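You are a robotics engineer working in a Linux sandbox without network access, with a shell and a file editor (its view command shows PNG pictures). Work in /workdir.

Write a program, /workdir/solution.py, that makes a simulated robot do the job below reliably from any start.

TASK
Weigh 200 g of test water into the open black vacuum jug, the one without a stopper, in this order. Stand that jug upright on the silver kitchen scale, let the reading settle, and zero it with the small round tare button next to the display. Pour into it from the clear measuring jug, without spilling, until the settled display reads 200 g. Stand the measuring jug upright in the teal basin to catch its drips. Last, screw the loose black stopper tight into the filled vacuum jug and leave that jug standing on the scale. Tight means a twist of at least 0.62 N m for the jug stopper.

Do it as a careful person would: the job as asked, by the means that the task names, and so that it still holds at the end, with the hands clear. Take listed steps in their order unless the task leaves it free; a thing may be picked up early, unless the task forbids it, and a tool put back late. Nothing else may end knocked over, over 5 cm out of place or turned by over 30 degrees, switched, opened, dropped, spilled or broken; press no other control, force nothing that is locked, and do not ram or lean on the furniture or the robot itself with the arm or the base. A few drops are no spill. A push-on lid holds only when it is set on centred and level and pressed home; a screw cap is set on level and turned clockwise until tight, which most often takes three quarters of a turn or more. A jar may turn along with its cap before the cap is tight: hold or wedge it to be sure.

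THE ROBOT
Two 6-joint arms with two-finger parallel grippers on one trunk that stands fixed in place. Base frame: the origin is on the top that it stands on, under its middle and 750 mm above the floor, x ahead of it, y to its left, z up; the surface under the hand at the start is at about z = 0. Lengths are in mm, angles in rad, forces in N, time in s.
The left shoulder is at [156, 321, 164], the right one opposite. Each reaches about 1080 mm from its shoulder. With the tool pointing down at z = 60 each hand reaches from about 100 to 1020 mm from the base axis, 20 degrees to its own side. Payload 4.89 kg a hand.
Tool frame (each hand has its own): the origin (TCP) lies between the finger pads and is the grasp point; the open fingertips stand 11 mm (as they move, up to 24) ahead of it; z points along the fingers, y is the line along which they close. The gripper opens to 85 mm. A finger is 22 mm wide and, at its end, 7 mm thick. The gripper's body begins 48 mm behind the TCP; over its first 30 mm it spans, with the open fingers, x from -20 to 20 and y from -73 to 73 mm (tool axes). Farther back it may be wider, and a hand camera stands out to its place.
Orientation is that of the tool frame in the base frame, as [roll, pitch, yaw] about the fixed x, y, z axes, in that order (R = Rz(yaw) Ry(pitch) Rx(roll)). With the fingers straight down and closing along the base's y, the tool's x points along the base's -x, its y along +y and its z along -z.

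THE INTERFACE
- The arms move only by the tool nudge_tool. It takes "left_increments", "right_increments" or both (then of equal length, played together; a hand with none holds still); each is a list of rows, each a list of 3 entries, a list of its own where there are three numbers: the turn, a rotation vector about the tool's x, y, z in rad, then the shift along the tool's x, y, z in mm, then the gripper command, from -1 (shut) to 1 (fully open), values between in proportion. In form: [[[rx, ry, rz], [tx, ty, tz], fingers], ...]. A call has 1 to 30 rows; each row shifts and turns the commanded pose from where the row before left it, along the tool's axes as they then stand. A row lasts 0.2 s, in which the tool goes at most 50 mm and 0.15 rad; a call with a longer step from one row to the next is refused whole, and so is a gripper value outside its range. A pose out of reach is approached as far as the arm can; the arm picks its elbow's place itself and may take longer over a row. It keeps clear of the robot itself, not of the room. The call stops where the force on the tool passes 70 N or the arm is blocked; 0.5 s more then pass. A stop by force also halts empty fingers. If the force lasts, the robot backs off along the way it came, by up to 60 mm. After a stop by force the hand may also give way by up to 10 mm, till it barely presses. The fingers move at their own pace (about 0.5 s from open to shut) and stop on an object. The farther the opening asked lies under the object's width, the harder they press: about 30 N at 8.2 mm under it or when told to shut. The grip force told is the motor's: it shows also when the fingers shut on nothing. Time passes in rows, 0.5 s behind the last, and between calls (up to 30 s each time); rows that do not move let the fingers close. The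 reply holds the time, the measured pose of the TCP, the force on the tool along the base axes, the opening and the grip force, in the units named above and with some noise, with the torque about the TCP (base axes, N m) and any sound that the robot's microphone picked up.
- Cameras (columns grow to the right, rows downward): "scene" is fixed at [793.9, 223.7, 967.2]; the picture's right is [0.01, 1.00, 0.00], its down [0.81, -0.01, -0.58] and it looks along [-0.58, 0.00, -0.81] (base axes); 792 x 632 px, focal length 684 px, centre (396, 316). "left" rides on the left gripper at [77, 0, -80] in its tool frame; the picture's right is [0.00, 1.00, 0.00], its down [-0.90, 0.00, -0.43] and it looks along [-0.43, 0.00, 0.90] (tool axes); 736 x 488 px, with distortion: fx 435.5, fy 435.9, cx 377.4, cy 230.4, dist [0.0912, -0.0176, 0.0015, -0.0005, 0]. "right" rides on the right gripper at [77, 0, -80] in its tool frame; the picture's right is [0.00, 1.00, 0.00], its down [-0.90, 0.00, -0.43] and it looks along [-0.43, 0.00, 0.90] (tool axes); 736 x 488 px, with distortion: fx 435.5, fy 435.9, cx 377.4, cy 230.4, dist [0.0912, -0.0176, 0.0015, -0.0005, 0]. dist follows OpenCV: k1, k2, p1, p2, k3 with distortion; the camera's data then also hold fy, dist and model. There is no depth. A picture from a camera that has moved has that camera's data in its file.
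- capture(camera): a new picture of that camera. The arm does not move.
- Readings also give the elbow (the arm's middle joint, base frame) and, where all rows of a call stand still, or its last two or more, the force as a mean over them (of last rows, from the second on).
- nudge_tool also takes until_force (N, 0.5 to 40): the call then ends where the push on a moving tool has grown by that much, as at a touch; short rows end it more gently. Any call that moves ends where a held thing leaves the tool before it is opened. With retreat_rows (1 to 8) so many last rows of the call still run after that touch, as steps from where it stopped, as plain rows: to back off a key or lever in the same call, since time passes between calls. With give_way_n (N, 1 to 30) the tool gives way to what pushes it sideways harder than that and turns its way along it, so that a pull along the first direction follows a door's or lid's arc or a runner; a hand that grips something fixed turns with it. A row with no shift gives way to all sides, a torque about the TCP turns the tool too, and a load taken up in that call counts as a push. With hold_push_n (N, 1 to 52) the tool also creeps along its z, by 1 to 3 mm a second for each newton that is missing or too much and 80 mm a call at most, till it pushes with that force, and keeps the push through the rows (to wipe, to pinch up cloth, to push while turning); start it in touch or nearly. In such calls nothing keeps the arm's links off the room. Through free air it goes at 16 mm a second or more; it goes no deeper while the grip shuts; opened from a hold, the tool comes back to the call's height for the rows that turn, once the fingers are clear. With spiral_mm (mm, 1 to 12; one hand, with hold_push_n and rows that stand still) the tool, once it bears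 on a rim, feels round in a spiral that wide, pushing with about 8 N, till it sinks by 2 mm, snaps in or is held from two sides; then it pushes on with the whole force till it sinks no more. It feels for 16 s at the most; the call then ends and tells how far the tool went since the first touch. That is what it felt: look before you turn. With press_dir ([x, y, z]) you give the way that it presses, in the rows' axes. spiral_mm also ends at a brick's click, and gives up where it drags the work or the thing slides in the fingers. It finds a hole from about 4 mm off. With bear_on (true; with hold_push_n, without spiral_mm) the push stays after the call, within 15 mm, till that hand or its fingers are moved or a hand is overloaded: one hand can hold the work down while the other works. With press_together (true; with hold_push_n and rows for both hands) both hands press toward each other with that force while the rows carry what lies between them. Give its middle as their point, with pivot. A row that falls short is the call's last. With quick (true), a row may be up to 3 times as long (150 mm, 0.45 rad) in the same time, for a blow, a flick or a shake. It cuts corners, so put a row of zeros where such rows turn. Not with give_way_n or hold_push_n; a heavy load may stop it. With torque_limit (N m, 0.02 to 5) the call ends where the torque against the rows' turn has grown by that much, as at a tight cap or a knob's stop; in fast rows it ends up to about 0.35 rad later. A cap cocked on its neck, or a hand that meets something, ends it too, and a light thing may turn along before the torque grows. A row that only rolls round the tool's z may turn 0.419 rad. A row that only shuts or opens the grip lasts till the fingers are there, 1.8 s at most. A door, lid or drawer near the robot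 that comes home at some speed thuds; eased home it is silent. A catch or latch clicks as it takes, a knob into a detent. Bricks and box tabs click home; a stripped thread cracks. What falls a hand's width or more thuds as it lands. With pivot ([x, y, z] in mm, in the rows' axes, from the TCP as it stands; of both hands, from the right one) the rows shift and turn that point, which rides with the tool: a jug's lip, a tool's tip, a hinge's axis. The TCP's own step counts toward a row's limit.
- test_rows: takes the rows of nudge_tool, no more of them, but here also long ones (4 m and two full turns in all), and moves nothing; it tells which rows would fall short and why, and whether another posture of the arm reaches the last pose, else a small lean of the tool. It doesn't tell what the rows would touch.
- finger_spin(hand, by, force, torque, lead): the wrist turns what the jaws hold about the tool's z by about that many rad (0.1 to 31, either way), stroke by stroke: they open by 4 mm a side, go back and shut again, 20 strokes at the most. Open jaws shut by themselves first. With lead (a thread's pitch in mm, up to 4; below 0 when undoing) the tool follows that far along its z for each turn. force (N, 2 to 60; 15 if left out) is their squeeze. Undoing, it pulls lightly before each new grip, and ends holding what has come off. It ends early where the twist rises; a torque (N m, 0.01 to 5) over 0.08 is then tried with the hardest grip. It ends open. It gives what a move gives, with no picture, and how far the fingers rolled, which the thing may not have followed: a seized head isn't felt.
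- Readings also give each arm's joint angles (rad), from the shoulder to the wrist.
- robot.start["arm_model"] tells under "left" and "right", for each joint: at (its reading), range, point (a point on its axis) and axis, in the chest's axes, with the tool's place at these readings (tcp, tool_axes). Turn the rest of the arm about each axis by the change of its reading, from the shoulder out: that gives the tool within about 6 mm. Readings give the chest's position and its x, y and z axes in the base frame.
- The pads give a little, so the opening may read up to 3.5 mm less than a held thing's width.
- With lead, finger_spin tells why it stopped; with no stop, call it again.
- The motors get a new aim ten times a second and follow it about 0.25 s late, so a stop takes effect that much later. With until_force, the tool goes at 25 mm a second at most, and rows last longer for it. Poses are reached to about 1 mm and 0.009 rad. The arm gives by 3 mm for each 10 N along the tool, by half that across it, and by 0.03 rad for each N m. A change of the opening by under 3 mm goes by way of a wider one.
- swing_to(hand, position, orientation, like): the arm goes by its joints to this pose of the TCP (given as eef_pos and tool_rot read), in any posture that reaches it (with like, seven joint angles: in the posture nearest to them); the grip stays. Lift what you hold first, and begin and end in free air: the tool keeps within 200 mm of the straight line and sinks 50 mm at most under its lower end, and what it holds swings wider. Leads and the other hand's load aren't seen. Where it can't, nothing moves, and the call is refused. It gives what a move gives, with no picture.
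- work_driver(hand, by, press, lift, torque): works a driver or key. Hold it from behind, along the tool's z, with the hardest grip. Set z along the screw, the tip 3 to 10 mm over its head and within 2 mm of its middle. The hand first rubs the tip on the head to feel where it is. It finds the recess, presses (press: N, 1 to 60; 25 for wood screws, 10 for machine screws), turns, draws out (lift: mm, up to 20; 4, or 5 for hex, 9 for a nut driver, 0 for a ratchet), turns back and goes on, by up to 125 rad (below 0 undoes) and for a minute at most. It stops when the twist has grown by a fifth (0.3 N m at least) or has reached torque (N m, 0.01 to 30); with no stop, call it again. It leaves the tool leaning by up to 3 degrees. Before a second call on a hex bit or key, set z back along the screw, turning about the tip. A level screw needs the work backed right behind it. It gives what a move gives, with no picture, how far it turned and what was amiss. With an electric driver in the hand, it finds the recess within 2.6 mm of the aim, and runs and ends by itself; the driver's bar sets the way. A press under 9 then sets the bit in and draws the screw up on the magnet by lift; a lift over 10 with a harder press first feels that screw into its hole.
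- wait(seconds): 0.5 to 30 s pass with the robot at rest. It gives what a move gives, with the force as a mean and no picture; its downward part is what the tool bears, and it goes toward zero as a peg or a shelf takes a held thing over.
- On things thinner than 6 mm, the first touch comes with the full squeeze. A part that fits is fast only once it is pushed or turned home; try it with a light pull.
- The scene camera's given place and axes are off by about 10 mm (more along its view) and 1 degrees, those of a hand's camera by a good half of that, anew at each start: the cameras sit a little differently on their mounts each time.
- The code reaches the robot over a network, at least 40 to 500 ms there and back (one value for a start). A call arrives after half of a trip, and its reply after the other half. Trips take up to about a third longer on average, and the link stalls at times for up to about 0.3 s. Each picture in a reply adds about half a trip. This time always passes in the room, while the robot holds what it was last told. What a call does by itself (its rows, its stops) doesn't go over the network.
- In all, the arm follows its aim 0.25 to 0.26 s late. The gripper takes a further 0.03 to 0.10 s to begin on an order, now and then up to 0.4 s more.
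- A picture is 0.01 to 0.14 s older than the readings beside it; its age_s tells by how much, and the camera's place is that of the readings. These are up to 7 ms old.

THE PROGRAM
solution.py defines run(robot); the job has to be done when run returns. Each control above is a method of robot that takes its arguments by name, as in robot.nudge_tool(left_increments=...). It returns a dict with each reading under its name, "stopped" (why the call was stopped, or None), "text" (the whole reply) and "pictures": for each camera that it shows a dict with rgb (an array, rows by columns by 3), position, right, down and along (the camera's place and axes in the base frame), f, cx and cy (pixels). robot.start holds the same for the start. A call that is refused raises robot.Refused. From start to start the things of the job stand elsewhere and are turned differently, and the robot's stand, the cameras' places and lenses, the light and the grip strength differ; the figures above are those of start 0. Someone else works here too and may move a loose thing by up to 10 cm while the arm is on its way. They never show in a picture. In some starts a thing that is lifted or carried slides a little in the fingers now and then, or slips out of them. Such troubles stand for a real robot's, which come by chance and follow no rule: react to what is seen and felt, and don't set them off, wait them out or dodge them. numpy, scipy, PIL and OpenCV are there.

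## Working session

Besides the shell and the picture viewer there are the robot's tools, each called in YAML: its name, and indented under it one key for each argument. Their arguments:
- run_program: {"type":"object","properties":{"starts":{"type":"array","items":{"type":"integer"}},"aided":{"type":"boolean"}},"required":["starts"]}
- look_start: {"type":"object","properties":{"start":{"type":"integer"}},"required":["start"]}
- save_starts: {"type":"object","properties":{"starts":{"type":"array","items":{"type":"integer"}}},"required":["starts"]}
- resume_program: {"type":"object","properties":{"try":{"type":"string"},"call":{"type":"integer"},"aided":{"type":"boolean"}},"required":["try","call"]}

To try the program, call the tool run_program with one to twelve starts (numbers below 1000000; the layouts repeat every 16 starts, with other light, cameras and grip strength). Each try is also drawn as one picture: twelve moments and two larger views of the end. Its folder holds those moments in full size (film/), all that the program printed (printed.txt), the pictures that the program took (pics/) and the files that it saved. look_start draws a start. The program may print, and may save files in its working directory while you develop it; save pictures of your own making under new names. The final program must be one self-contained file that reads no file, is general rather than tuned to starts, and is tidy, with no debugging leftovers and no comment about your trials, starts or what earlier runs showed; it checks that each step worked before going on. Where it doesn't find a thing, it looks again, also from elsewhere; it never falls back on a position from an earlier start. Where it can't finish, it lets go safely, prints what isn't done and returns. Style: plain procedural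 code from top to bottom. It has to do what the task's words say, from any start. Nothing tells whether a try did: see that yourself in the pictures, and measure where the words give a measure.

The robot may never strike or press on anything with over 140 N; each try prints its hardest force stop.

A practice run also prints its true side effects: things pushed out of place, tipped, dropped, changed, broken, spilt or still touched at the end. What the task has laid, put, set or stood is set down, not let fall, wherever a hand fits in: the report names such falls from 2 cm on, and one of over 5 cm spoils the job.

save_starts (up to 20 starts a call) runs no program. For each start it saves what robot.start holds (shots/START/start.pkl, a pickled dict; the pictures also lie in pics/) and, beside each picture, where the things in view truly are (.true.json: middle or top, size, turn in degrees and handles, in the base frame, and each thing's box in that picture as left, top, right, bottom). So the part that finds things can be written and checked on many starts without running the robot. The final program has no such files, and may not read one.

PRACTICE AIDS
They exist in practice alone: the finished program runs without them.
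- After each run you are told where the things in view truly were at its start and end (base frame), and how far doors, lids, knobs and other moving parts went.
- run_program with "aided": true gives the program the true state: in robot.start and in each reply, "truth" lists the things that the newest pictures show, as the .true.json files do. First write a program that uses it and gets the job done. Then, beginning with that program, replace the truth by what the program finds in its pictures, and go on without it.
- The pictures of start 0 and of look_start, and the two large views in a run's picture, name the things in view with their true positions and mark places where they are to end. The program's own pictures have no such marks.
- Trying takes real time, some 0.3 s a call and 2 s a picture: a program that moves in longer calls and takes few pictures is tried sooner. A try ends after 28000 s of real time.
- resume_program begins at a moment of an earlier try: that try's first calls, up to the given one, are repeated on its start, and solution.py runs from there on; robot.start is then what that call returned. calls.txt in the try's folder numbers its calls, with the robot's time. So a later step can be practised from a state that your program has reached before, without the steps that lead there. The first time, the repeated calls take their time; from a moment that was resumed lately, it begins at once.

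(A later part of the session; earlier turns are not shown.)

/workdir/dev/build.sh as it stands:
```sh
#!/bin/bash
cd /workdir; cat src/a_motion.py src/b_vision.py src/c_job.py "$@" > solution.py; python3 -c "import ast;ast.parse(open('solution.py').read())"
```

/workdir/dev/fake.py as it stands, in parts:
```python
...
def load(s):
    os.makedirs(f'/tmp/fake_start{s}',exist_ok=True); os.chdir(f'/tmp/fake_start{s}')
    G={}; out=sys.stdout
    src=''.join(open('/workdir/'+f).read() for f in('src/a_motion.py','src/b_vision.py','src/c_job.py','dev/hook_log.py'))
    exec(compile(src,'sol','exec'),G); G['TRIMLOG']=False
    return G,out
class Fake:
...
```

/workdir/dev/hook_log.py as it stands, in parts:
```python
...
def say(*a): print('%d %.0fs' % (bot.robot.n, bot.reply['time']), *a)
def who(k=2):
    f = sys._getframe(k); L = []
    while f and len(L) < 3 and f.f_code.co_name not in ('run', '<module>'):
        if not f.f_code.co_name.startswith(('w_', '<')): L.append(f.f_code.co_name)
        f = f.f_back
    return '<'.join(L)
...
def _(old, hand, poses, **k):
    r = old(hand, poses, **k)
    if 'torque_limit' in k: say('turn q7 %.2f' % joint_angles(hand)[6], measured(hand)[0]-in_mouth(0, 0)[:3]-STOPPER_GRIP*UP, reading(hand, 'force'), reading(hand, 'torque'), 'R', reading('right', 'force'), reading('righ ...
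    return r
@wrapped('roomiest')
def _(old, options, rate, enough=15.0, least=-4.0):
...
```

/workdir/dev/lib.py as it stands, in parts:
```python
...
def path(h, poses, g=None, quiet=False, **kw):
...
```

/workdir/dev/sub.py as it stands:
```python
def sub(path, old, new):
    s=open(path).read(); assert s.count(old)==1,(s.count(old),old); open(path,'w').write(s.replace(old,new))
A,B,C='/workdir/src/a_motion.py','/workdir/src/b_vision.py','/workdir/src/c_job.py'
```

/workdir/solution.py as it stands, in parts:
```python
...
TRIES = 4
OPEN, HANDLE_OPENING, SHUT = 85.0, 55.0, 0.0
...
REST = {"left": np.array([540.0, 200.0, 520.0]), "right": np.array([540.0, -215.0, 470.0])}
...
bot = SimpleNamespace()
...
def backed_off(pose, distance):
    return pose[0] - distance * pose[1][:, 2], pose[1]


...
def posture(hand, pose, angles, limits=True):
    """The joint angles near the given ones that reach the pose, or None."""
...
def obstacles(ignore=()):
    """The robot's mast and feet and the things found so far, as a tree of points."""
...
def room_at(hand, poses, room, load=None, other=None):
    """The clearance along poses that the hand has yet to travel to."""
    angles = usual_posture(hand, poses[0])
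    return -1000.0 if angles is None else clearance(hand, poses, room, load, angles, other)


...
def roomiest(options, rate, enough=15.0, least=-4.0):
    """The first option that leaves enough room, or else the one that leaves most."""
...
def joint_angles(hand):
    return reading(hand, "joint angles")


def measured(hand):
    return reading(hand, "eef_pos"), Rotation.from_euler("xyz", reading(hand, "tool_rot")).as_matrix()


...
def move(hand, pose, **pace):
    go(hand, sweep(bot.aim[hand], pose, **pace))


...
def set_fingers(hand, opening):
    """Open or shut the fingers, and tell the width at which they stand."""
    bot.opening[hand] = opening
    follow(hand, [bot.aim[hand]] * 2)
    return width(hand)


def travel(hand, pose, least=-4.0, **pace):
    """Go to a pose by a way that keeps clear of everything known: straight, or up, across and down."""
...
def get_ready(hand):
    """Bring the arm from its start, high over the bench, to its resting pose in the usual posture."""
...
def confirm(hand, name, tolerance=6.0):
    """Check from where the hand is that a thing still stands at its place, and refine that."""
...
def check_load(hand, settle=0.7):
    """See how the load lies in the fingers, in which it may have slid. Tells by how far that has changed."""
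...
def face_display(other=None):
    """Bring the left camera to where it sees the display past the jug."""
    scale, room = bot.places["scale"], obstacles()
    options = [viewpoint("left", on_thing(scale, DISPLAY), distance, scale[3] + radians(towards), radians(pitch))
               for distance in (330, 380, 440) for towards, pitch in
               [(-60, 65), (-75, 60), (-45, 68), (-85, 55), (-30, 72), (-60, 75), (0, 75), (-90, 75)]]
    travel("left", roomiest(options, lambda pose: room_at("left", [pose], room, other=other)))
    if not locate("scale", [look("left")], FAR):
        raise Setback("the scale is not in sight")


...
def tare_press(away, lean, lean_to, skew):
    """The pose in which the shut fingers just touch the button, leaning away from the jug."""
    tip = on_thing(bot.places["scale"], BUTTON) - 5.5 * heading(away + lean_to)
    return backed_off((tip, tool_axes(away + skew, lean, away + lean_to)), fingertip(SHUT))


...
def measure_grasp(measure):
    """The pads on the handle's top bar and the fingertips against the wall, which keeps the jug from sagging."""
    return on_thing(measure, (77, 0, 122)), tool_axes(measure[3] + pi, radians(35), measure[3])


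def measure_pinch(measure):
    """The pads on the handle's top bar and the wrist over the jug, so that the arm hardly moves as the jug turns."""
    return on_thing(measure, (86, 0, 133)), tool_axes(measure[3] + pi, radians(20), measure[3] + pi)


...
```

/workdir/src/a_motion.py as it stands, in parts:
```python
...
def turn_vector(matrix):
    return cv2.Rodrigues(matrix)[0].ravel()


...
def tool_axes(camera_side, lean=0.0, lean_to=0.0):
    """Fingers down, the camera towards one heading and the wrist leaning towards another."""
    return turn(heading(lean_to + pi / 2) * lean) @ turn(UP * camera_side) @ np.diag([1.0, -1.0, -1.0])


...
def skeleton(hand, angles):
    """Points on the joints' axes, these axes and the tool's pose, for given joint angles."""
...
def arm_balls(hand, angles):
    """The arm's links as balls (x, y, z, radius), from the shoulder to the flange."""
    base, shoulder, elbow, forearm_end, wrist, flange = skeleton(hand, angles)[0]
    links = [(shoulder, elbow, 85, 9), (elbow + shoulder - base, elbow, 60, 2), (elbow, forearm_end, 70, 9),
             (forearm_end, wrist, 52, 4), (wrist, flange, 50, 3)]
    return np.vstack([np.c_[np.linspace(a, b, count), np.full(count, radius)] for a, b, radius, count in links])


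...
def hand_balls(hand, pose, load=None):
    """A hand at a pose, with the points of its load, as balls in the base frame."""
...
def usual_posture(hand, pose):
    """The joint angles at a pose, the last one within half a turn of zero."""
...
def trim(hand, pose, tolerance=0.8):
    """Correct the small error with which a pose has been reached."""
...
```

View /workdir/dev/a.png

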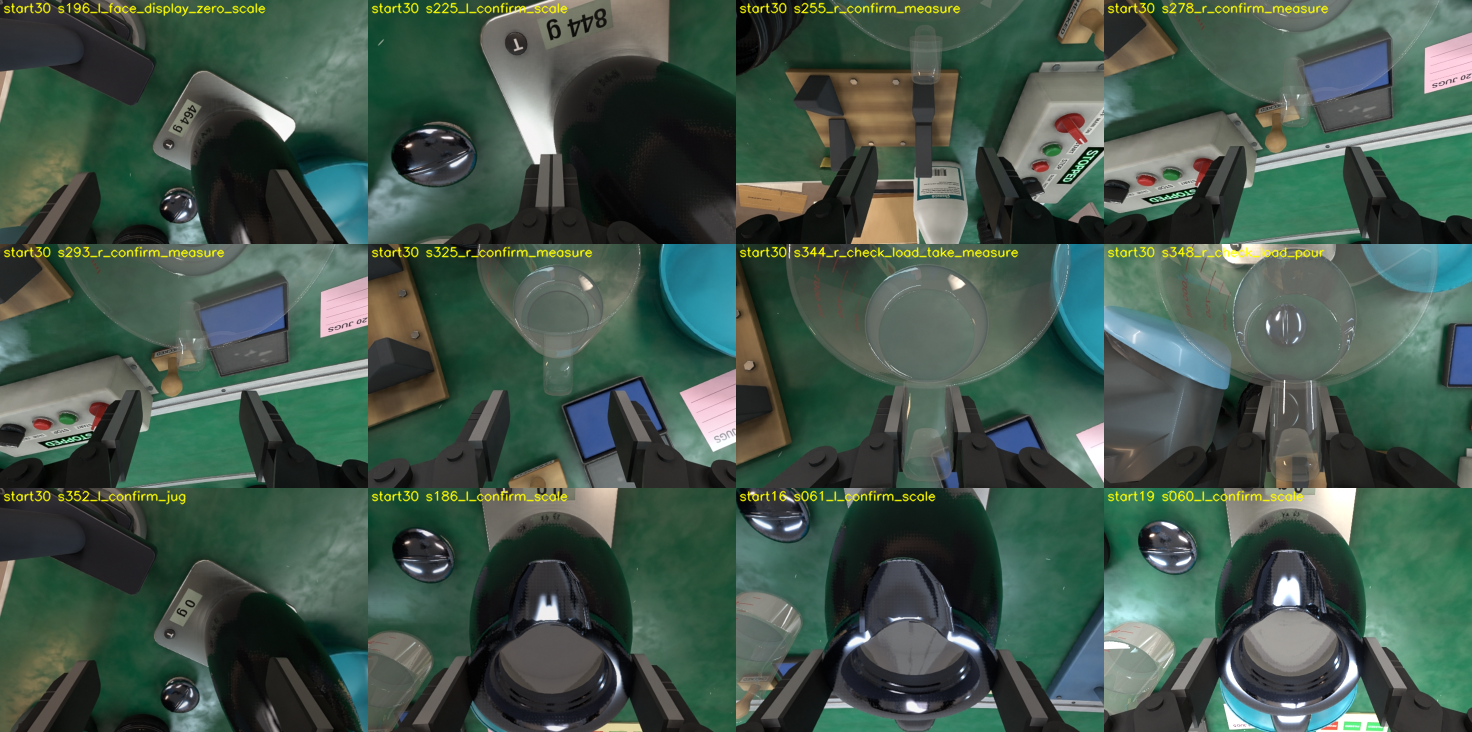

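```bash
cd /workdir
python3 - <<'E'
import sys; sys.path.insert(0,'dev')
from sub import *
sub('dev/hook_log.py',"""    r = old(hand, poses, **k)
    if 'torque_limit'""","""    r = old(hand, poses, **k)
    if np.linalg.norm(measured(hand)[0]-bot.aim[hand][0]) > 8 or (r and 'as much as was asked' not in r): say('   OFF', who(), len(poses), measured(hand)[0], bot.aim[hand][0], joint_angles(hand), [l for l in bot.reply.get('text', '').split('\\n') if not l.startswith(('left_', 'right_', 'chest', 'time', 'truth'))][:4])
    if 'torque_limit'""")
E
cat > dev/exp8.py <<'E'

def experiment():
    bot.places = {"scale": np.array([144.6, -100.9, 0, 0]), "jug": np.array([235.3, -52.7, 18, 0]), "measure": np.array([391.7, -299, 0, radians(-20)]),
                  "stack": np.array([212., -350, 0, 0]), "stopper": np.array([222., -210, 0, 0]), "basin": np.array([432., -70, 0, 0])}
    for hand in REST: get_ready(hand)
    old = globals()['go']
    def chatty(hand, poses):
        q = joint_angles(hand)
        for p in poses[::3] + poses[-1:]:
            q = posture(hand, p, q); print('   plan', p[0], q)
        old(hand, poses); print(bot.reply['text'][:1500])
    face_display()
    set_fingers("left", SHUT)
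    away = np.arctan2(*(bot.places["scale"] - bot.places["jug"])[1::-1]); room = obstacles(["scale"])
    options = list(product(radians([12, 9, 15]), radians([0, 25, 50, 75, -20]), radians([-20, 0, 20, -40])))
    manner = roomiest(options, lambda option: room_at("left", [backed_off(tare_press(away, *option), distance) for distance in (230, 170, 120, 80, 40, 0)], room))
    print(np.degrees(manner))
    globals()['go'] = chatty
    travel("left", backed_off(tare_press(away, *manner), 230))
    move("left", backed_off(tare_press(away, *manner), 40), speed=30)
    bot.robot.capture(camera="scene")
    globals()['go'] = old
    move("left", backed_off(tare_press(away, *manner), 230), speed=30)
    face_display()
    set_fingers("right", 55)
    m = bot.places["measure"]
    travel("right", backed_off(measure_pinch(m), 70))
    globals()['go'] = chatty
    travel("right", backed_off(measure_grasp(m), 75))
    bot.robot.capture(camera="scene")
STEPS = [("x", experiment)]; TRIES = 1
E
dev/build.sh dev/exp8.py dev/hook_log.py; sed -i 's/if not locate("scale", \[look("left")\], FAR):/if False:/' solution.py
```

```text
(no output)
```

run_program:
  starts: [30]
  aided: true

```text
start 30: the program ran to its end; ended at 36 s after 13 calls; force stops 0; side effects: none; picture: runs/015_start30/film.png
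truly, at the start (base frame, mm): vacuum jug middle [375.0, 176.0, 100.0], turned 152.0 degrees; kitchen scale pan top [230.0, -50.0, 18.0], turned -90.0 degrees; kitchen scale tare button middle [145.0, -102.0, 19.0], slid to -0.0 (shut 0.0, open 2.0); measuring jug middle [392.0, -315.0, 73.0], turned -90.0 degrees; basin top [432.0, -70.0, 4.0], turned -90.0 degrees; tester head middle [537.0, 480.0, 394.0], slid to 0.0 (shut 0.0, open 107.0); red main switch middle [579.0, -502.0, 81.0], turned to 90.0 degrees (shut 0.0, open 90.0); rubber stamp middle [572.0, -390.0, 39.0], turned -90.0 degrees; ink pad middle [572.0, -280.0, 8.0], turned -90.0 degrees
truly, at the end (base frame, mm): vacuum jug middle [375.0, 176.0, 100.0], turned 152.0 degrees; kitchen scale pan top [230.0, -50.0, 18.0], turned -90.0 degrees; kitchen scale tare button middle [145.0, -102.0, 19.0], slid to -0.0 (shut 0.0, open 2.0); measuring jug middle [392.0, -315.0, 73.0], turned -90.0 degrees; basin top [432.0, -70.0, 4.0], turned -90.0 degrees; rubber stamp middle [572.0, -390.0, 39.0], turned -90.0 degrees; ink pad middle [572.0, -280.0, 8.0], turned -90.0 degrees; kitchen scale middle [212.0, -50.0, 9.0], turned -90.0 degrees; batch card middle [572.0, -120.0, 0.0], turned -87.0 degrees; jug base middle [212.0, -350.0, 90.0], turned 78.0 degrees; pressure screw middle [212.0, -350.0, 81.0], turned to -0.0 degrees (shut 0.0, open 180.0); jug base middle [212.0, -350.0, 66.0], turned -88.0 degrees; plastic basin middle [432.0, -70.0, 28.0], turned -90.0 degrees; jug base middle [212.0, -350.0, 42.0], turned -9.0 degrees; jug base middle [212.0, -350.0, 18.0], turned 135.0 degrees; jug stopper middle [222.0, -210.0, 16.0], turned -90.0 degrees
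truly, parts that move: kitchen scale tare button slides from 0 (shut) to 2 (open) mm: -0 at the start, -0 to -0 on the way, -0 at the end; tester head slides from 0 (shut) to 107 (open) mm: 0 at the start, 0 to 0 on the way, 0 at the end; red main switch turns from 0 (shut) to 90 (open) degrees: 90 at the start, 90 to 90 on the way, 90 at the end; pressure screw turns from 0 (shut) to 180 (open) degrees: -0 at the start, -0 to -0 on the way, -0 at the end; green start button slides from 0 (shut) to 4 (open) mm: -0 at the start, -0 to -0 on the way, -0 at the end; red stop button slides from 0 (shut) to 4 (open) mm: -0 at the start, -0 to -0 on the way, -0 at the end
```

```bash
cd /workdir && cut -c1-400 runs/015_start30/log.txt | grep -v -E '^(chest|left_elbow|right_elbow|left_gripper|right_gripper|left_torque|right_torque)'
```

```text
4 12s shut left experiment 0.1 [ 0.1 -0.7  0.1]
4 12s    room experiment 60 11
[ 15.  50. -20.]
   plan [115.25   4.74 240.71] [ 1.11 -0.19  0.    2.02  1.82  1.57  0.07]
   plan [155.44 -17.84 293.27] [ 1.05 -0.14  0.    1.84  1.69  1.57  0.01]
   plan [216.81 -52.32 373.53] [ 0.98 -0.02  0.    1.53  1.5   1.57 -0.07]
   plan [257.01 -74.89 426.09] [ 0.94  0.08  0.    1.28  1.36  1.57 -0.11]
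   plan [254.47 -80.16 422.88] [ 0.95  0.09  0.    1.29  1.37  1.58 -0.04]
   plan [228.03 -97.32 388.84] [1.04 0.1  0.   1.36 1.46 1.63 0.29]
   plan [ 189.37 -122.41  339.09] [1.15 0.17 0.   1.4  1.51 1.7  0.76]
   plan [ 153.27 -145.84  292.61] [1.23 0.27 0.   1.37 1.48 1.72 1.19]
   plan [ 133.51 -158.66  267.18] [1.27 0.34 0.   1.34 1.45 1.7  1.41]
   plan [ 132.12 -159.57  265.38] [1.27 0.34 0.   1.34 1.45 1.7  1.42]
5 18s    OFF go<chatty<travel 26 [ 176.9 -129.7  323.4] [ 132.12 -159.57  265.38] [1.18 0.2  0.   1.4  1.5  1.71 0.9 ] ['left hand out of reach, approached as far as the arm can: row 21 (row 21: the arm would meet the other arm; short by 21.0 mm and 0.122 rad)', "left joints allow a turn about the tool's z of: [3.84, -2.094]"]
time: 17.5
left_eef_pos: [176.9, -129.7, 323.4]
left_tool_rot: [2.981, 0.054, 2.852]
left_force: [0.5, -0.4, -0.1]
left_width: 0.1
left_joint angles: [1.183, 0.199, 0.0, 1.396, 1.503, 1.714, 0.904]
left hand out of reach, approached as far as the arm can: row 21 (row 21: the arm would meet the other arm; short by 21.0 mm and 0.122 rad)
right_eef_pos: [540.3, -215.2, 470.8]
right_tool_rot: [-3.141, 0.0, -3.142]
right_force: [-0.2, 0.3, -0.8]
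right_width: 85.5
right_joint angles: [0.143, 0.079, 0.0, 1.168, 1.246, 1.571, 0.143]
left joints allow a turn about the tool's z of: [3.84, -2.094]
   plan [ 132.32 -158.59  261.66] [1.27 0.34 0.   1.35 1.46 1.7  1.42]
   plan [ 135.11 -145.51  211.74] [1.26 0.33 0.   1.49 1.59 1.7  1.41]
   plan [ 139.36 -125.53  135.5 ] [1.24 0.35 0.   1.67 1.8  1.7  1.4 ]
   plan [ 142.14 -112.44   85.57] [1.23 0.38 0.   1.77 1.93 1.71 1.38]
   plan [ 142.35 -111.47   81.85] [1.23 0.39 0.   1.78 1.94 1.71 1.38]
6 20s    OFF go<chatty<move 11 [ 195.2 -104.1  137. ] [ 142.35 -111.47   81.85] [1.13 0.26 0.   1.81 1.99 1.72 0.85] ["left joints allow a turn about the tool's z of: [3.84, -2.094]"]
time: 20.3
left_eef_pos: [195.2, -104.1, 137.0]
left_tool_rot: [2.981, 0.054, 2.852]
left_force: [-0.1, 0.6, 0.7]
left_width: 0.1
left_joint angles: [1.134, 0.264, 0.0, 1.815, 1.993, 1.717, 0.855]
right_eef_pos: [540.3, -215.2, 470.8]
right_tool_rot: [-3.141, 0.0, -3.142]
right_force: [0.3, -0.1, 0.2]
right_width: 85.5
right_joint angles: [0.143, 0.079, 0.0, 1.168, 1.246, 1.571, 0.143]
left joints allow a turn about the tool's z of: [3.84, -2.094]
8 23s    OFF go<move<experiment 11 [ 176.8 -130.1  324.6] [ 132.12 -159.57  265.38] [1.18 0.2  0.   1.4  1.5  1.71 0.9 ] ["left joints allow a turn about the tool's z of: [3.84, -2.094]"]
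9 29s    OFF go<travel<face_display 24 [224.8  25.6 280.9] [112.25   6.42 236.8 ] [ 0.81 -0.22  0.    1.94  1.73  1.48 -0.67] ["left joints allow a turn about the tool's z of: [2.269, -3.665]"]
   plan [ 450.94 -320.56  198.52] [-0.02 -0.32  0.    2.34  2.34  1.68  0.31]
   plan [ 463.63 -325.18  194.94] [-0.08 -0.21  0.    2.19  2.08  1.6   0.27]
   plan [ 484.3  -332.7   189.12] [-0.14  0.01  0.    1.93  1.69  1.52  0.2 ]
   plan [ 500.83 -338.72  184.46] [-0.17  0.22  0.    1.71  1.39  1.48  0.15]
   plan [ 504.48 -340.05  183.44] [-0.18  0.26  0.    1.66  1.32  1.47  0.14]
time: 36.1
left_eef_pos: [224.9, 25.5, 281.0]
left_tool_rot: [-3.079, 0.059, 1.672]
left_force: [-0.6, -1.0, -0.2]
left_width: 0.1
left_joint angles: [0.805, -0.216, 0.0, 1.936, 1.726, 1.484, -0.668]
right_eef_pos: [504.1, -338.8, 183.0]
right_tool_rot: [-3.14, -0.609, 2.791]
right_force: [0.0, 0.4, -0.3]
right_width: 55.3
right_joint angles: [-0.176, 0.26, 0.0, 1.665, 1.325, 1.473, 0.143]
right joints allow a turn about the tool's z of: [2.793, -3.142]
The job is done.
13 36s end
```

```bash
cd /workdir
cat > dev/exp9.py <<'E'

def experiment():
    import pickle
    rng = np.random.default_rng(int(abs(bot.aim['left'][0][0])))
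    for hand in REST: get_ready(hand)
    out = []; shown = 0
    def rows_for(hand, poses):
        last, rows = bot.aim[hand], []
        for pose in poses:
            rows.append([turn_vector(last[1].T @ pose[1]).tolist(), (last[1].T @ (pose[0] - last[0])).tolist(), 1.0]); last = pose
        return rows
    for idle, pose, hand in [("right", (REST["right"], tool_axes(pi)), "left"), ("right", (np.array([330., -240, 470]), tool_axes(pi)), "left"),
                             ("right", (np.array([330., -50, 330]), tool_axes(pi / 2, 0.3, -pi / 2)), "left")]:
        move(idle, pose); trim(idle, pose)
        for k in range(45):
            aim = (np.array([rng.uniform(30, 560), rng.uniform(-330, 30), rng.uniform(100, 520)]), tool_axes(pi + rng.uniform(-1.5, 1.5), rng.uniform(0, 0.5), rng.uniform(-pi, pi)))
            mid = (np.array([rng.uniform(150, 500), 220, aim[0][2]]), aim[1])
            ch = turn_vector(aim[1] @ bot.aim[hand][1].T)
            poses = [mid] + [(p, aim[1]) for p in np.linspace(mid[0], aim[0], 30)[1:]]
            t = _time.time(); r = bot.robot.test_rows(**{hand + "_increments": rows_for(hand, poses)})
            if shown < 6: print('%.1fs' % (_time.time() - t), {k: v for k, v in r.items() if k != 'truth'}); shown += 1
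            out.append(dict(hand=hand, poses=poses, text=r['text'], q=joint_angles(hand), other=joint_angles(idle), other_pose=bot.aim[idle], start=bot.aim[hand]))
    pickle.dump(out, open('tests.pkl', 'wb'))
STEPS = [("x", experiment)]; TRIES = 1
E
dev/build.sh dev/exp9.py dev/hook_log.py
```

```text
(no output)
```

run_program:
  starts: [30]
  aided: true

```text
start 30: the program ran to its end; ended at 27 s after 145 calls; force stops 0; side effects: none; picture: runs/016_start30/film.png
truly, at the start (base frame, mm): vacuum jug middle [375.0, 176.0, 100.0], turned 152.0 degrees; kitchen scale pan top [230.0, -50.0, 18.0], turned -90.0 degrees; kitchen scale tare button middle [145.0, -102.0, 19.0], slid to -0.0 (shut 0.0, open 2.0); measuring jug middle [392.0, -315.0, 73.0], turned -90.0 degrees; basin top [432.0, -70.0, 4.0], turned -90.0 degrees; tester head middle [537.0, 480.0, 394.0], slid to 0.0 (shut 0.0, open 107.0); red main switch middle [579.0, -502.0, 81.0], turned to 90.0 degrees (shut 0.0, open 90.0); rubber stamp middle [572.0, -390.0, 39.0], turned -90.0 degrees; ink pad middle [572.0, -280.0, 8.0], turned -90.0 degrees
truly, at the end (base frame, mm): vacuum jug middle [375.0, 176.0, 100.0], turned 152.0 degrees; kitchen scale pan top [230.0, -50.0, 18.0], turned -90.0 degrees; kitchen scale tare button middle [145.0, -102.0, 19.0], slid to -0.0 (shut 0.0, open 2.0); measuring jug middle [392.0, -315.0, 73.0], turned -90.0 degrees; basin top [432.0, -70.0, 4.0], turned -90.0 degrees; tester head middle [537.0, 480.0, 394.0], slid to 0.0 (shut 0.0, open 107.0); plastic basin middle [432.0, -70.0, 28.0], turned -90.0 degrees; kitchen scale middle [212.0, -50.0, 9.0], turned -90.0 degrees; jug stopper middle [222.0, -210.0, 16.0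], turned -90.0 degrees; jug base middle [212.0, -350.0, 90.0], turned 78.0 degrees; pressure screw middle [212.0, -350.0, 81.0], turned to -0.0 degrees (shut 0.0, open 180.0); batch card middle [572.0, -120.0, 0.0], turned -87.0 degrees; jug base middle [212.0, -350.0, 66.0], turned -88.0 degrees; sticker middle [597.0, 32.0, 4.0], turned -90.0 degrees; jug base middle [212.0, -350.0, 42.0], turned -9.0 degrees; sticker middle [597.0, 80.0, 4.0], turned -90.0 degrees
truly, parts that move: kitchen scale tare button slides from 0 (shut) to 2 (open) mm: -0 at the start, -0 to -0 on the way, -0 at the end; tester head slides from 0 (shut) to 107 (open) mm: 0 at the start, 0 to 0 on the way, 0 at the end; red main switch turns from 0 (shut) to 90 (open) degrees: 90 at the start, 90 to 90 on the way, 90 at the end; pressure screw turns from 0 (shut) to 180 (open) degrees: -0 at the start, -0 to -0 on the way, -0 at the end
```

```bash
cd /workdir && cut -c1-1100 runs/016_start30/log.txt | head -14
```

```text
4 7s trim experiment 1 [ 0.6 -0.2  0.4] [ 0.6 -0.2  0.3]
0.3s {'stopped': None, 'text': 'every row is in reach', 'every row is in reach': '', 'pictures': {}}
0.5s {'stopped': None, 'text': 'left hand would fall short: row 22, 23, 24, 25, 26, 27, 28, 29, 30 (row 22: the arm would meet the other arm; short by 23.0 mm and 0.0 rad; no clear posture reaches the last pose from here)', 'left hand would fall short': 'row 22, 23, 24, 25, 26, 27, 28, 29, 30 (row 22: the arm would meet the other arm; short by 23.0 mm and 0.0 rad; no clear posture reaches the last pose from here)', 'pictures': {}}
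0.3s {'stopped': None, 'text': 'every row is in reach', 'every row is in reach': '', 'pictures': {}}
0.3s {'stopped': None, 'text': 'every row is in reach', 'every row is in reach': '', 'pictures': {}}
0.3s {'stopped': None, 'text': 'every row is in reach', 'every row is in reach': '', 'pictures': {}}
0.7s {'stopped': None, 'text': 'left hand would fall short: row 18, 19, 20, 21, 22, 23, 24, 25, 26, 27, 28, 29, 30 (row 18: the arm would meet the other arm; short by 3.0 mm and 0.0 rad; no clear posture reaches the last pose from here)', 'left hand would fall short': 'row 18, 19, 20, 21, 22, 23, 24, 25, 26, 27, 28, 29, 30 (row 18: the arm would meet the other arm; short by 3.0 mm and 0.0 rad; no clear posture reaches the last pose from here)', 'pictures': {}}
51 14s trim experiment 1 [ 0.3  0.  -0.4] [ 0.7  0.  -0.3]
100 24s trim experiment 3 [ 0.   0.1 -0.9] [-0.2 -0.2  0.6]
The job is done.
145 24s end
```

```bash
cd /workdir && cat > dev/fit_self.py <<'E'
import sys,re; sys.path.insert(0,'/workdir/dev')
import fake,pickle
from fake import Fake
G,out=fake.load(14); F=Fake(G,14); sys.stdout=out; G['connect'](F); globals().update(G)
D=pickle.load(open('/workdir/runs/016_start30/tests.pkl','rb'))
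names=['up']*9+['elb']*2+['fore']*9+['w1']*4+['w2']*3+['palm','box','box','cam','cam','body','body','body']+['fing']*8
free=[]
for d in D:
    bot.reply['left_width']=bot.reply['right_width']=85
    O=np.vstack([arm_balls('right',d['other']),hand_balls('right',d['other_pose'])])
    m=re.search(r'\(row (\d+): ([^;]*); short by ([\d.]+)',d['text']); q=usual_posture('left',d['poses'][0]); L=[]
    def at(p,q):
        q=posture('left',p,q,False); B=np.vstack([arm_balls('left',q),hand_balls('left',p)])
        A=np.linalg.norm(B[:,None,:3]-O[None,:,:3],axis=2)-B[:,3:]-O[:,3]; a,b=np.unravel_index(A.argmin(),A.shape)
        M=np.hypot(B[:,0],B[:,1])-B[:,3]-14
        return q,(round(A[a,b]),names[a],names[b],'mast',round(M.min()),names[M.argmin()])
    n=int(m[1])-1 if m else 30
    for p in d['poses'][:n]: q,g=at(p,q); L.append(g)
    if m and n:
        p=d['poses'][n]; u=p[0]-d['poses'][n-1][0]; u/=np.linalg.norm(u)
        print(m[2][-22:],m[3],at((p[0]-float(m[3])*u,p[1]),q)[1],'last ok',L[-1][0])
    elif m: print('first',d['text'][-150:])
    else: free.append((min(L)[:3],min(l[4:] for l in L)))
print(sorted(f[0] for f in free)[:12]); print(sorted(f[1] for f in free)[:8])
E
python3 dev/fit_self.py
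```

```text
uld meet the other arm 23.0 (24, 'body', 'elb', 'mast', 93, 'w1') last ok 21
uld meet the other arm 3.0 (5, 'body', 'fing', 'mast', 148, 'elb') last ok 18
uld meet the other arm 18.0 (49, 'cam', 'up', 'mast', 1, 'w1') last ok 51
uld meet the other arm 5.0 (11, 'body', 'fing', 'mast', 135, 'elb') last ok 21
uld meet the other arm 15.0 (-6, 'fore', 'fing', 'mast', 70, 'elb') last ok -4
uld meet the other arm 10.0 (17, 'body', 'fing', 'mast', 130, 'elb') last ok 19
uld meet the other arm 21.0 (-1, 'body', 'cam', 'mast', 129, 'elb') last ok -1
uld meet the other arm 17.0 (45, 'cam', 'elb', 'mast', 77, 'w1') last ok 44
uld meet the other arm 17.0 (16, 'cam', 'up', 'mast', -41, 'w1') last ok 17
uld meet the other arm 25.0 (18, 'cam', 'up', 'mast', 92, 'w1') last ok 17
uld meet the other arm 13.0 (20, 'w2', 'fing', 'mast', 164, 'elb') last ok 22
uld meet the other arm 6.0 (22, 'cam', 'up', 'mast', 41, 'w1') last ok 38
uld meet the other arm 18.0 (38, 'w2', 'elb', 'mast', 94, 'w1') last ok 38
uld meet the other arm 13.0 (63, 'body', 'elb', 'mast', 85, 'w1') last ok 69
uld meet the other arm 19.0 (-3, 'cam', 'fing', 'mast', 114, 'elb') last ok -6
uld meet the other arm 5.0 (8, 'fing', 'up', 'mast', -6, 'w1') last ok 18Traceback (most recent call last):
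  File "/workdir/dev/fit_self.py", line 21, in <module>
    print(m[2][-22:],m[3],at((p[0]-float(m[3])*u,p[1]),q)[1],'last ok',L[-1][0])
                          ~~^^^^^^^^^^^^^^^^^^^^^^^^^^^^^
  File "/workdir/dev/fit_self.py", line 13, in at
    q=posture('left',p,q,False); B=np.vstack([arm_balls('left',q),hand_balls('left',p)])
                                              ~~~~~~~~~^^^^^^^^^^
  File "sol", line 254, in arm_balls
  File "sol", line 231, in skeleton
TypeError: 'NoneType' object is not subscriptable
```

```bash
cd /workdir && cat > dev/fit_self.py <<'E'
import sys,re; sys.path.insert(0,'/workdir/dev')
import fake,pickle
from fake import Fake
G,out=fake.load(14); F=Fake(G,14); sys.stdout=out; G['connect'](F); globals().update(G)
D=pickle.load(open('/workdir/runs/016_start30/tests.pkl','rb'))
def ab(hand,angles):
    base, shoulder, elbow, forearm_end, wrist, flange = skeleton(hand, angles)[0]; o=shoulder-base
    links = [(shoulder, elbow+o*.95, 85, 9), (elbow + o*.95, elbow, 75, 2), (elbow, forearm_end, 70, 9),(forearm_end, wrist, 55, 4), (wrist, flange, 55, 3)]
    return np.vstack([np.c_[np.linspace(a, b, count), np.full(count, radius)] for a, b, radius, count in links])
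names=['up']*9+['elb']*2+['fore']*9+['w1']*4+['w2']*3+['palm','box','box','cam','cam','body','body','body']+['fing']*8
free=[];R=[]
for d in D:
    bot.reply['left_width']=bot.reply['right_width']=85
    O=np.vstack([ab('right',d['other']),hand_balls('right',d['other_pose'])])
    m=re.search(r'\(row (\d+): ([^;]*); short by ([\d.]+)',d['text']); q=usual_posture('left',d['poses'][0]); L=[]
    def at(p,q):
        q=posture('left',p,q,False); B=np.vstack([ab('left',q),hand_balls('left',p)])
        A=np.linalg.norm(B[:,None,:3]-O[None,:,:3],axis=2)-B[:,3:]-O[:,3]; a,b=np.unravel_index(A.argmin(),A.shape)
        M=np.hypot(B[:,0],B[:,1])-B[:,3]-14
        return q,(round(A[a,b]),names[a],names[b],round(M.min()),names[M.argmin()])
    n=int(m[1])-1 if m else 30
    try:
        for p in d['poses'][:n+1]: q,g=at(p,q); L.append(g)
    except Exception: continue
    if m and n: R.append((m[2][-14:],L[-1][0],L[-1][1:3],'ok',min(L[:-1])[0],'mast',L[-1][3:]))
    elif not m: free.append((min(L)[:3],min(l[3:] for l in L)))
for r in sorted(R,key=lambda r:(r[0],-r[1]))[:45]: print(*r)
print([r for r in R if 'other arm' not in r[0]])
print(sorted(f[0] for f in free)[:12]); print(sorted(f[1] for f in free)[:8])
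E
python3 dev/fit_self.py
```

```text
 the other arm 38 ('body', 'fing') ok 41 mast (92, 'up')
 the other arm 15 ('body', 'up') ok 34 mast (81, 'w1')
 the other arm 14 ('body', 'fing') ok -4 mast (99, 'w1')
 the other arm 12 ('w2', 'fing') ok 17 mast (108, 'up')
 the other arm 10 ('w2', 'w1') ok 7 mast (47, 'w1')
 the other arm 9 ('body', 'fing') ok 18 mast (114, 'up')
 the other arm 7 ('body', 'fing') ok 21 mast (116, 'up')
 the other arm -1 ('w2', 'fing') ok 14 mast (129, 'up')
 the other arm -1 ('fing', 'body') ok 2 mast (180, 'up')
 the other arm -4 ('fing', 'up') ok 13 mast (-8, 'w1')
 the other arm -5 ('w2', 'fing') ok 2 mast (98, 'up')
 the other arm -5 ('body', 'w1') ok 2 mast (73, 'w1')
 the other arm -7 ('fing', 'up') ok 11 mast (98, 'w1')
 the other arm -7 ('fing', 'w2') ok -4 mast (187, 'w1')
 the other arm -8 ('cam', 'up') ok 5 mast (21, 'w1')
 the other arm -9 ('cam', 'up') ok 7 mast (75, 'w1')
 the other arm -9 ('body', 'fing') ok 6 mast (135, 'up')
 the other arm -9 ('cam', 'w2') ok -4 mast (193, 'up')
 the other arm -9 ('body', 'cam') ok 4 mast (208, 'up')
 the other arm -10 ('fore', 'fing') ok -4 mast (50, 'up')
 the other arm -12 ('w2', 'fing') ok -8 mast (91, 'up')
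 the other arm -13 ('cam', 'up') ok 3 mast (19, 'w1')
 the other arm -16 ('body', 'cam') ok 4 mast (186, 'w1')
 the other arm -16 ('fing', 'cam') ok -22 mast (212, 'up')
 the other arm -18 ('body', 'up') ok 1 mast (94, 'w1')
 the other arm -18 ('w1', 'cam') ok -12 mast (156, 'up')
 the other arm -19 ('cam', 'fing') ok -7 mast (86, 'up')
 the other arm -19 ('cam', 'w2') ok -8 mast (198, 'w1')
 the other arm -20 ('body', 'cam') ok -1 mast (101, 'up')
 the other arm -20 ('w2', 'fing') ok -9 mast (139, 'up')
 the other arm -22 ('w1', 'cam') ok -15 mast (159, 'up')
 the other arm -24 ('w2', 'cam') ok -16 mast (199, 'up')
 the other arm -27 ('fing', 'up') ok -12 mast (11, 'w1')
 the other arm -30 ('cam', 'up') ok -10 mast (3, 'w1')
 the other arm -31 ('w2', 'fing') ok -23 mast (150, 'w1')
 the other arm -36 ('w2', 'w2') ok -26 mast (78, 'up')
 the other arm -36 ('w2', 'w2') ok -32 mast (170, 'up')
 the other arm -37 ('w2', 'w2') ok -25 mast (76, 'up')
 the other arm -37 ('w2', 'w2') ok -56 mast (144, 'w1')
 the other arm -37 ('w2', 'w2') ok -27 mast (198, 'w1')
 the other arm -38 ('w2', 'w2') ok -30 mast (150, 'up')
 the other arm -40 ('cam', 'up') ok -18 mast (37, 'w1')
 the other arm -41 ('cam', 'up') ok -19 mast (90, 'w1')
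 the other arm -41 ('w2', 'fing') ok -39 mast (138, 'up')
 the other arm -41 ('w2', 'w2') ok -29 mast (193, 'w1')
[]
[(-47, 'w2', 'cam'), (-27, 'fing', 'fing'), (-11, 'fing', 'fing'), (-3, 'fing', 'w2'), (-3, 'w1', 'cam'), (-2, 'cam', 'up'), (1, 'w2', 'up'), (2, 'fing', 'w2'), (9, 'w1', 'fing'), (10, 'cam', 'fing'), (10, 'w2', 'cam'), (14, 'cam', 'w2')]
[(-66, 'w1'), (-60, 'w1'), (-56, 'w1'), (-49, 'w2'), (-39, 'w2'), (-20, 'w1'), (-15, 'w1'), (-11, 'w1')]
```

```bash
cd /workdir
cat > dev/moves.py <<'E'
# list jumps of the true places between successive looks
import sys; sys.path.insert(0,'/workdir/dev')
from data import *
for run in sys.argv[1:]:
    last={}; print('==',run)
    for f in sorted(glob.glob(f'/workdir/runs/{run}/s*.pkl'),key=lambda f:int(os.path.basename(f)[1:].split('_')[0])):
        d=pickle.load(open(f,'rb'))
        for n in d['seen']:
            if n not in('vacuum jug','measuring jug','basin','jug stopper','kitchen scale tare button'): continue
            t=d['truth'][n]; c=np.r_[t.get('centre',t.get('top')),t.get('yaw',0)]
            held=d['load'] and {'jug':'vacuum jug','measure':'measuring jug','stopper':'jug stopper'}[d['load']['name']]==n
            if n in last and np.linalg.norm((c-last[n][0])[:3])>8 and not held and not last[n][1]: print('  ',os.path.basename(f)[:34],n,last[n][0],'->',c,'since',last[n][2])
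            last[n]=c,held,os.path.basename(f)[:4]
E
python3 dev/moves.py 014_start{16,17,19,21,24,30}; sed -n '9,400p' runs/014_start17/log.txt | grep -v -E ' grams|trim' | awk '$1+0>70 && $1+0<300 || $1+0==0' | sed 's/<stand_jug_on_scale//; s/locate<//' | cut -c1-150 | head -70
```

```text
== 014_start16
== 014_start17
   s291_r_find_measure.pkl measuring jug [198.  26. 227. -90.] -> [ 359. -126.   73.  -94.] since s270
   s355_r_find_measure.pkl measuring jug [197.  30. 235. -90.] -> [ 361. -131.   73.  -91.] since s332
== 014_start19
== 014_start21
   s228_r_find_measure.pkl measuring jug [260. -97. 240. -90.] -> [ 417. -172.   73.  112.] since s203
== 014_start24
== 014_start30
   s215_l_face_display_zero_scale.pkl vacuum jug [ 253.  -54.  118. -179.] -> [260. -35. 118. 174.] since s201
   s270_l_face_display_pour.pkl measuring jug [ 392. -315.   73.  -90.] -> [ 407. -304.   73.  -21.] since s255
   s372_r_find_measure.pkl measuring jug [ 235. -226.  228.  -90.] -> [ 408. -306.   73.  -21.] since s352
   s433_r_find_measure.pkl measuring jug [ 233. -222.  243.  -90.] -> [ 411. -308.   73.  -22.] since s411
Trying to stand the vacuum jug on the scale: the scale is no longer where it was.
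81 186s place scale find 2 130.0 [109.4 147.    0.   -0.2] q 0.76 err [ 0.4 -1.   0.  -0.2] 
81 186s    room travel<try_travel<find 12 -66
84 192s    room travel<try_travel<find 12 -98
87 196s place jug find 2 130.0 [248.8 377.7   0.   96.6] q 0.44 err [ 1.1 -0.4  0.  -1.4] 
87 196s    room travel 14 9
90 205s place jug confirm 1 15.0 [249.4 380.2   0.   97.2] q 0.37 err [0.  0.1 0.  0.2] 
96 214s shut left grip 78.0 [ 3.7  1.7 -0.5]
98 218s weight left 6.56
101 225s place scale confirm 1 15.0 [109.5 147.3   0.   -0.1] q 0.50 err [ 0.5 -0.7  0.  -0.1] 
106 231s touch left set_down [199.  202.2 225.1] short by [-0.58  0.52 18.6 ] [ 0.4 -0.1 -4. ]
110 236s place jug confirm 1 15.0 [219.6 199.6  18.   -0. ] q 0.42 err [ 1.6 -0.1  0.  -1. ] 
Trying to stand the vacuum jug on the scale: the vacuum jug has been moved.
123 258s place scale find 2 130.0 [109.4 147.1   0.   -0.1] q 0.61 err [ 0.4 -0.9  0.  -0.1] 
129 268s place jug find 2 130.0 [219.1 199.5  18.    1.7] q 0.46 err [ 1.1 -0.2  0.   0.7] 
132 276s place jug confirm 1 15.0 [219.4 199.5  18.   -0. ] q 0.40 err [ 1.4 -0.2  0.  -1. ] 
138 286s shut left grip 78.1 [ 1.1 -0.7 -0.3]
140 289s weight left 4.29
143 292s place scale confirm 1 15.0 [109.6 147.5   0.   -0.1] q 0.55 err [ 0.6 -0.5  0.  -0.1] 
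146 297s touch left set_down [198.3 202.  219. ] short by [-1.18  0.1  12.5 ] [-0.5  0.1 -3.4]
150 301s place jug confirm 1 15.0 [198.  202.1  18.    0. ] q 0.42 err [ 1.   0.4  0.  -1. ] 
153 307s place scale face_display<zero_scale 1 130.0 [109.1 147.5   0.   -0.3] q 0.54 err [ 0.1 -0.5  0.  -0.3] 
159 313s shut left zero_scale 0.0 [0.9 0.1 0.2]
159 313s    room zero_scale 57 17
163 322s place scale confirm<zero_scale 1 15.0 [108.5 147.5   0.   -0.3] q 0.60 err [-0.5 -0.5  0.  -0.3] 
172 334s     ['heard: click'] follow<feel<zero_scale
172 336s touch left zero_scale [108.1 146.8  44.7] short by [-2.02 -1.06  9.21] [ 0.9 -0.6  2.5]
177 346s place scale face_display<zero_scale 1 130.0 [109.1 147.6   0.   -0.4] q 0.56 err [ 0.1 -0.4  0.  -0.4] 
190 368s place measure find<find_measure 2 130.0 [356.7 -49.9   0.  -89.7] q 0.55 err [0.7 0.1 0.  0.3] 
193 375s place scale face_display<pour 1 130.0 [109.  147.7   0.   -0.3] q 0.56 err [-0.  -0.3  0.  -0.3] 
201 388s place measure confirm<take_measure 1 15.0 [357.  -50.4   0.  -89.7] q 0.45 err [ 1.  -0.4  0.   0.3] 
210 400s place measure confirm<take_measure 1 15.0 [356.8 -50.4   0.  -89.6] q 0.44 err [ 0.8 -0.4  0.   0.4] 
213 405s shut right grip<take_measure<pour 21.4 [-1.  -3.7  2.8]
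215 410s weight right 5.5
217 411s load measure take_measure<pour change 8.6 w 21.4 err [0.6 1.1 7.9] tilt 0.6 true 0
218 411s    STOP follow<go<move stopped in row 11 (right hand): the held thing left the tool; the commanded pose is now the measured one
Trying to pour 200 g of water: the right arm was stopped on its way (stopped in row 11 (right hand): the held thing left the tool; the commanded pose 
234 445s place measure find<find_measure 2 130.0 [ 362.6 -108.3    0.   -90.9] q 0.51 err [ 0.4 -0.3  0.   0.1] 
237 453s place scale face_display<pour 1 130.0 [109.2 147.4   0.   -0.2] q 0.56 err [ 0.2 -0.6  0.  -0.2] 
245 466s place measure confirm<take_measure 1 15.0 [ 362.7 -109.6    0.   -90.5] q 0.44 err [ 0.5 -1.6  0.   0.5] 
255 479s place measure confirm<take_measure 1 15.0 [ 362.6 -109.3    0.   -91.3] q 0.40 err [ 0.4 -1.3  0.  -0.3] 
258 484s shut right grip<take_measure<pour 21.2 [-0.3 -5.5  2.8]
260 488s weight right 5.53
262 490s load measure take_measure<pour change 8.0 w 21.2 err [0.4 0.9 8.2] tilt 0.8 true 1
266 499s load measure pour change 22.9 w 21.2 err [ 1.  -0.3 -1. ] tilt 24.6 true 25
268 501s place scale confirm<pour 1 15.0 [109.2 147.4   0.   -0.3] q 0.56 err [ 0.2 -0.6  0.  -0.3] 
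270 503s place jug confirm<pour 1 15.0 [200.8 197.2  18.    7.4] q 0.25 err [ 3.8 -4.4  0.   6.4] LOW
Trying to pour 200 g of water: the vacuum jug is no longer where it was.
282 530s touch right set_down<clear_hands [ 359.9 -189.9  126.3] short by [-0.32 -0.94 11.74] [-0.1  0.  -5.7]
294 551s place measure find<find_measure 2 130.0 [ 360.5 -111.7    0.   -93.6] q 0.52 err [ 0.5 -0.7  0.   0.4] 
297 559s place scale face_display<pour 1 130.0 [109.1 147.8   0.   -0.3] q 0.56 err [ 0.1 -0.2  0.  -0.3] 
Trying to pour 200 g of water: the vacuum jug is no longer where it was.
Trying to pour 200 g of water: the vacuum jug is no longer where it was.
The right hand could not withdraw: the measuring jug did not come to stand where it should.
Not done: pour 200 g of water; stand the measuring jug in the basin; set the stopper into the vacuum jug; screw the stopper tight.
```

```bash
cd /workdir && sed -n '9,400p' runs/014_start21/log.txt | grep -v -E ' grams|trim' | awk '$1+0>55 || $1+0==0' | sed 's/<stand_jug_on_scale//; s/locate<//' | cut -c1-150 | head -64
```

```text
59 170s place scale confirm 1 15.0 [172.5  17.6   0.   -0. ] q 0.69 err [-0.5  0.6  0.  -0. ] 
62 176s touch left set_down [261.6  73.  219.5] short by [-0.66  0.6  13.  ] [-0.2 -0.6 -3.8]
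66 182s place jug confirm 1 15.0 [260.8  75.2  18.    0.5] q 0.41 err [-0.2  1.5  0.  -0.5] 
69 189s place scale face_display<zero_scale 1 130.0 [171.6  18.    0.   -0.2] q 0.57 err [-1.4  1.   0.  -0.2] 
75 199s shut left zero_scale 0.0 [0.1 0.4 0.2]
75 199s    room zero_scale 60 14
80 214s place scale confirm<zero_scale 1 15.0 [172.4  18.1   0.   -0.4] q 0.60 err [-0.6  1.1  0.  -0.4] 
89 229s     ['heard: click'] follow<feel<zero_scale
89 232s touch left zero_scale [173.3  17.7  44.1] short by [-1.43 -0.94  8.43] [0.1 0.1 2.3]
95 248s place scale face_display<zero_scale 1 130.0 [171.5  18.    0.   -0.3] q 0.60 err [-1.5  1.   0.  -0.3] 
108 274s place measure find<find_measure 2 130.0 [ 427.9 -194.1    0.   111.1] q 0.55 err [-1.4 -0.1  0.   0.1] 
111 283s place scale face_display<pour 1 130.0 [171.7  18.1   0.   -0.3] q 0.59 err [-1.3  1.1  0.  -0.3] 
119 297s place measure confirm<take_measure 1 15.0 [ 428.2 -194.     0.   111. ] q 0.46 err [-1.2  0.   0.  -0. ] 
126 309s place measure confirm<take_measure 1 15.0 [ 428.7 -195.3    0.   111.6] q 0.45 err [-0.6 -1.3  0.   0.6] 
129 316s shut right grip<take_measure<pour 21.9 [-1.6  6.   4.1]
131 321s weight right 5.61
133 323s load measure take_measure<pour change 13.3 w 21.3 err [ 0.1 -1.8 11.2] tilt 1.5 true 0
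139 347s load measure pour change 3.7 w 21.3 err [ 0.7  7.2 12.3] tilt 20.6 true 22
141 350s place scale confirm<pour 1 15.0 [171.7  18.1   0.   -0.3] q 0.59 err [-1.3  1.1  0.  -0.3] 
143 353s place jug confirm<pour 1 15.0 [259.4  75.2  18.    6.1] q 0.25 err [-1.6  1.5  0.   5.1] LOW
Trying to pour 200 g of water: the vacuum jug is no longer where it was.
156 394s touch right set_down<clear_hands [ 399.8 -120.1  128. ] short by [0.52 0.09 5.36] [ 0.2  0.1 -3.5]
The right hand could not withdraw: the measuring jug did not come to stand where it should.
166 416s place measure find<find_measure 2 130.0 [ 430.3 -188.5    0.   105.9] q 0.54 err [-1.8 -0.1  0.  -0.1] 
169 425s place scale face_display<pour 1 130.0 [171.8  17.8   0.   -0.2] q 0.59 err [-1.2  0.8  0.  -0.2] 
177 439s place measure confirm<take_measure 1 15.0 [ 430.7 -188.2    0.   105.6] q 0.47 err [-1.4  0.2  0.  -0.4] 
186 455s place measure confirm<take_measure 1 15.0 [ 431.1 -189.2    0.   106.5] q 0.49 err [-1.1 -0.8  0.   0.5] 
189 462s shut right grip<take_measure<pour 21.9 [2.5 3.9 2.3]
191 467s weight right 5.53
193 468s load measure take_measure<pour change 11.0 w 21.5 err [ 0.5 -4.2  0.4] tilt 3.5 true 0
199 492s load measure pour change 12.1 w 21.5 err [0.3 2.8 2.2] tilt 25.3 true 24
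201 495s place scale confirm<pour 1 15.0 [171.8  17.7   0.   -0.2] q 0.59 err [-1.2  0.7  0.  -0.2] 
203 498s place jug confirm<pour 1 15.0 [260.2  74.4  18.    6.5] q 0.26 err [-0.8  0.7  0.   5.5] LOW
Trying to pour 200 g of water: the vacuum jug is no longer where it was.
219 544s touch right set_down<clear_hands [ 407.5 -111.5  126.5] short by [-0.77 -0.13 21.48] [-0.3 -0.3 -4.5]
231 569s place measure find<find_measure 2 130.0 [ 421.7 -185.2    0.   111.9] q 0.55 err [-1.   0.7  0.  -0.1] 
234 578s place scale face_display<pour 1 130.0 [171.6  17.9   0.   -0.2] q 0.60 err [-1.4  0.9  0.  -0.2] 
242 592s place measure confirm<take_measure 1 15.0 [ 421.9 -185.5    0.   112.9] q 0.46 err [-0.7  0.4  0.   0.9] 
249 605s place measure confirm<take_measure 1 15.0 [ 422.4 -186.     0.   112.8] q 0.52 err [-0.2 -0.1  0.   0.8] 
252 612s shut right grip<take_measure<pour 21.2 [-2.5  3.   1.5]
254 617s weight right 5.71
256 618s load measure take_measure<pour change 15.8 w 21.2 err [ 0.8 -1.2 16.6] tilt 2.3 true 2
Trying to pour 200 g of water: the measuring jug does not lie in the fingers as it should.
275 684s touch right set_down<clear_hands [ 391.3 -112.   130.8] short by [ 0.02  0.83 13.56] [-1.8  1.1 -3.7]
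The right hand could not withdraw: the measuring jug did not come to stand where it should.
285 706s place measure find<find_measure 2 130.0 [ 419.4 -176.2    0.   111. ] q 0.54 err [-0.9 -0.2  0.  -0. ] 
288 715s place scale face_display<pour 1 130.0 [171.5  17.9   0.   -0.4] q 0.60 err [-1.5  0.9  0.  -0.4] 
296 729s place measure confirm<take_measure 1 15.0 [ 419.7 -175.8    0.   111.8] q 0.46 err [-0.6  0.2  0.   0.8] 
305 744s place measure confirm<take_measure 1 15.0 [ 419.8 -176.5    0.   111.8] q 0.55 err [-0.6 -0.5  0.   0.8] 
308 751s shut right grip<take_measure<pour 21.2 [-2.   3.   2.7]
310 756s weight right 5.73
312 758s load measure take_measure<pour change 17.7 w 21.2 err [ 1.1 -2.8 15.5] tilt 1.3 true 0
318 782s load measure pour change 7.0 w 21.2 err [0.5 4.5 9.4] tilt 20.5 true 19
320 785s place scale confirm<pour 1 15.0 [171.5  17.9   0.   -0.3] q 0.60 err [-1.5  0.9  0.  -0.3] 
322 788s place jug confirm<pour 1 15.0 [262.   71.9  18.    6.6] q 0.24 err [ 1.  -1.7  0.   5.6] LOW
Trying to pour 200 g of water: the vacuum jug is no longer where it was.
337 832s touch right set_down<clear_hands [ 390.6 -101.1  122. ] short by [0.31 0.13 1.12] [-0.1  0.4 -2.7]
Not done: pour 200 g of water; stand the measuring jug in the basin; set the stopper into the vacuum jug; screw the stopper tight.
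341 844s end
```

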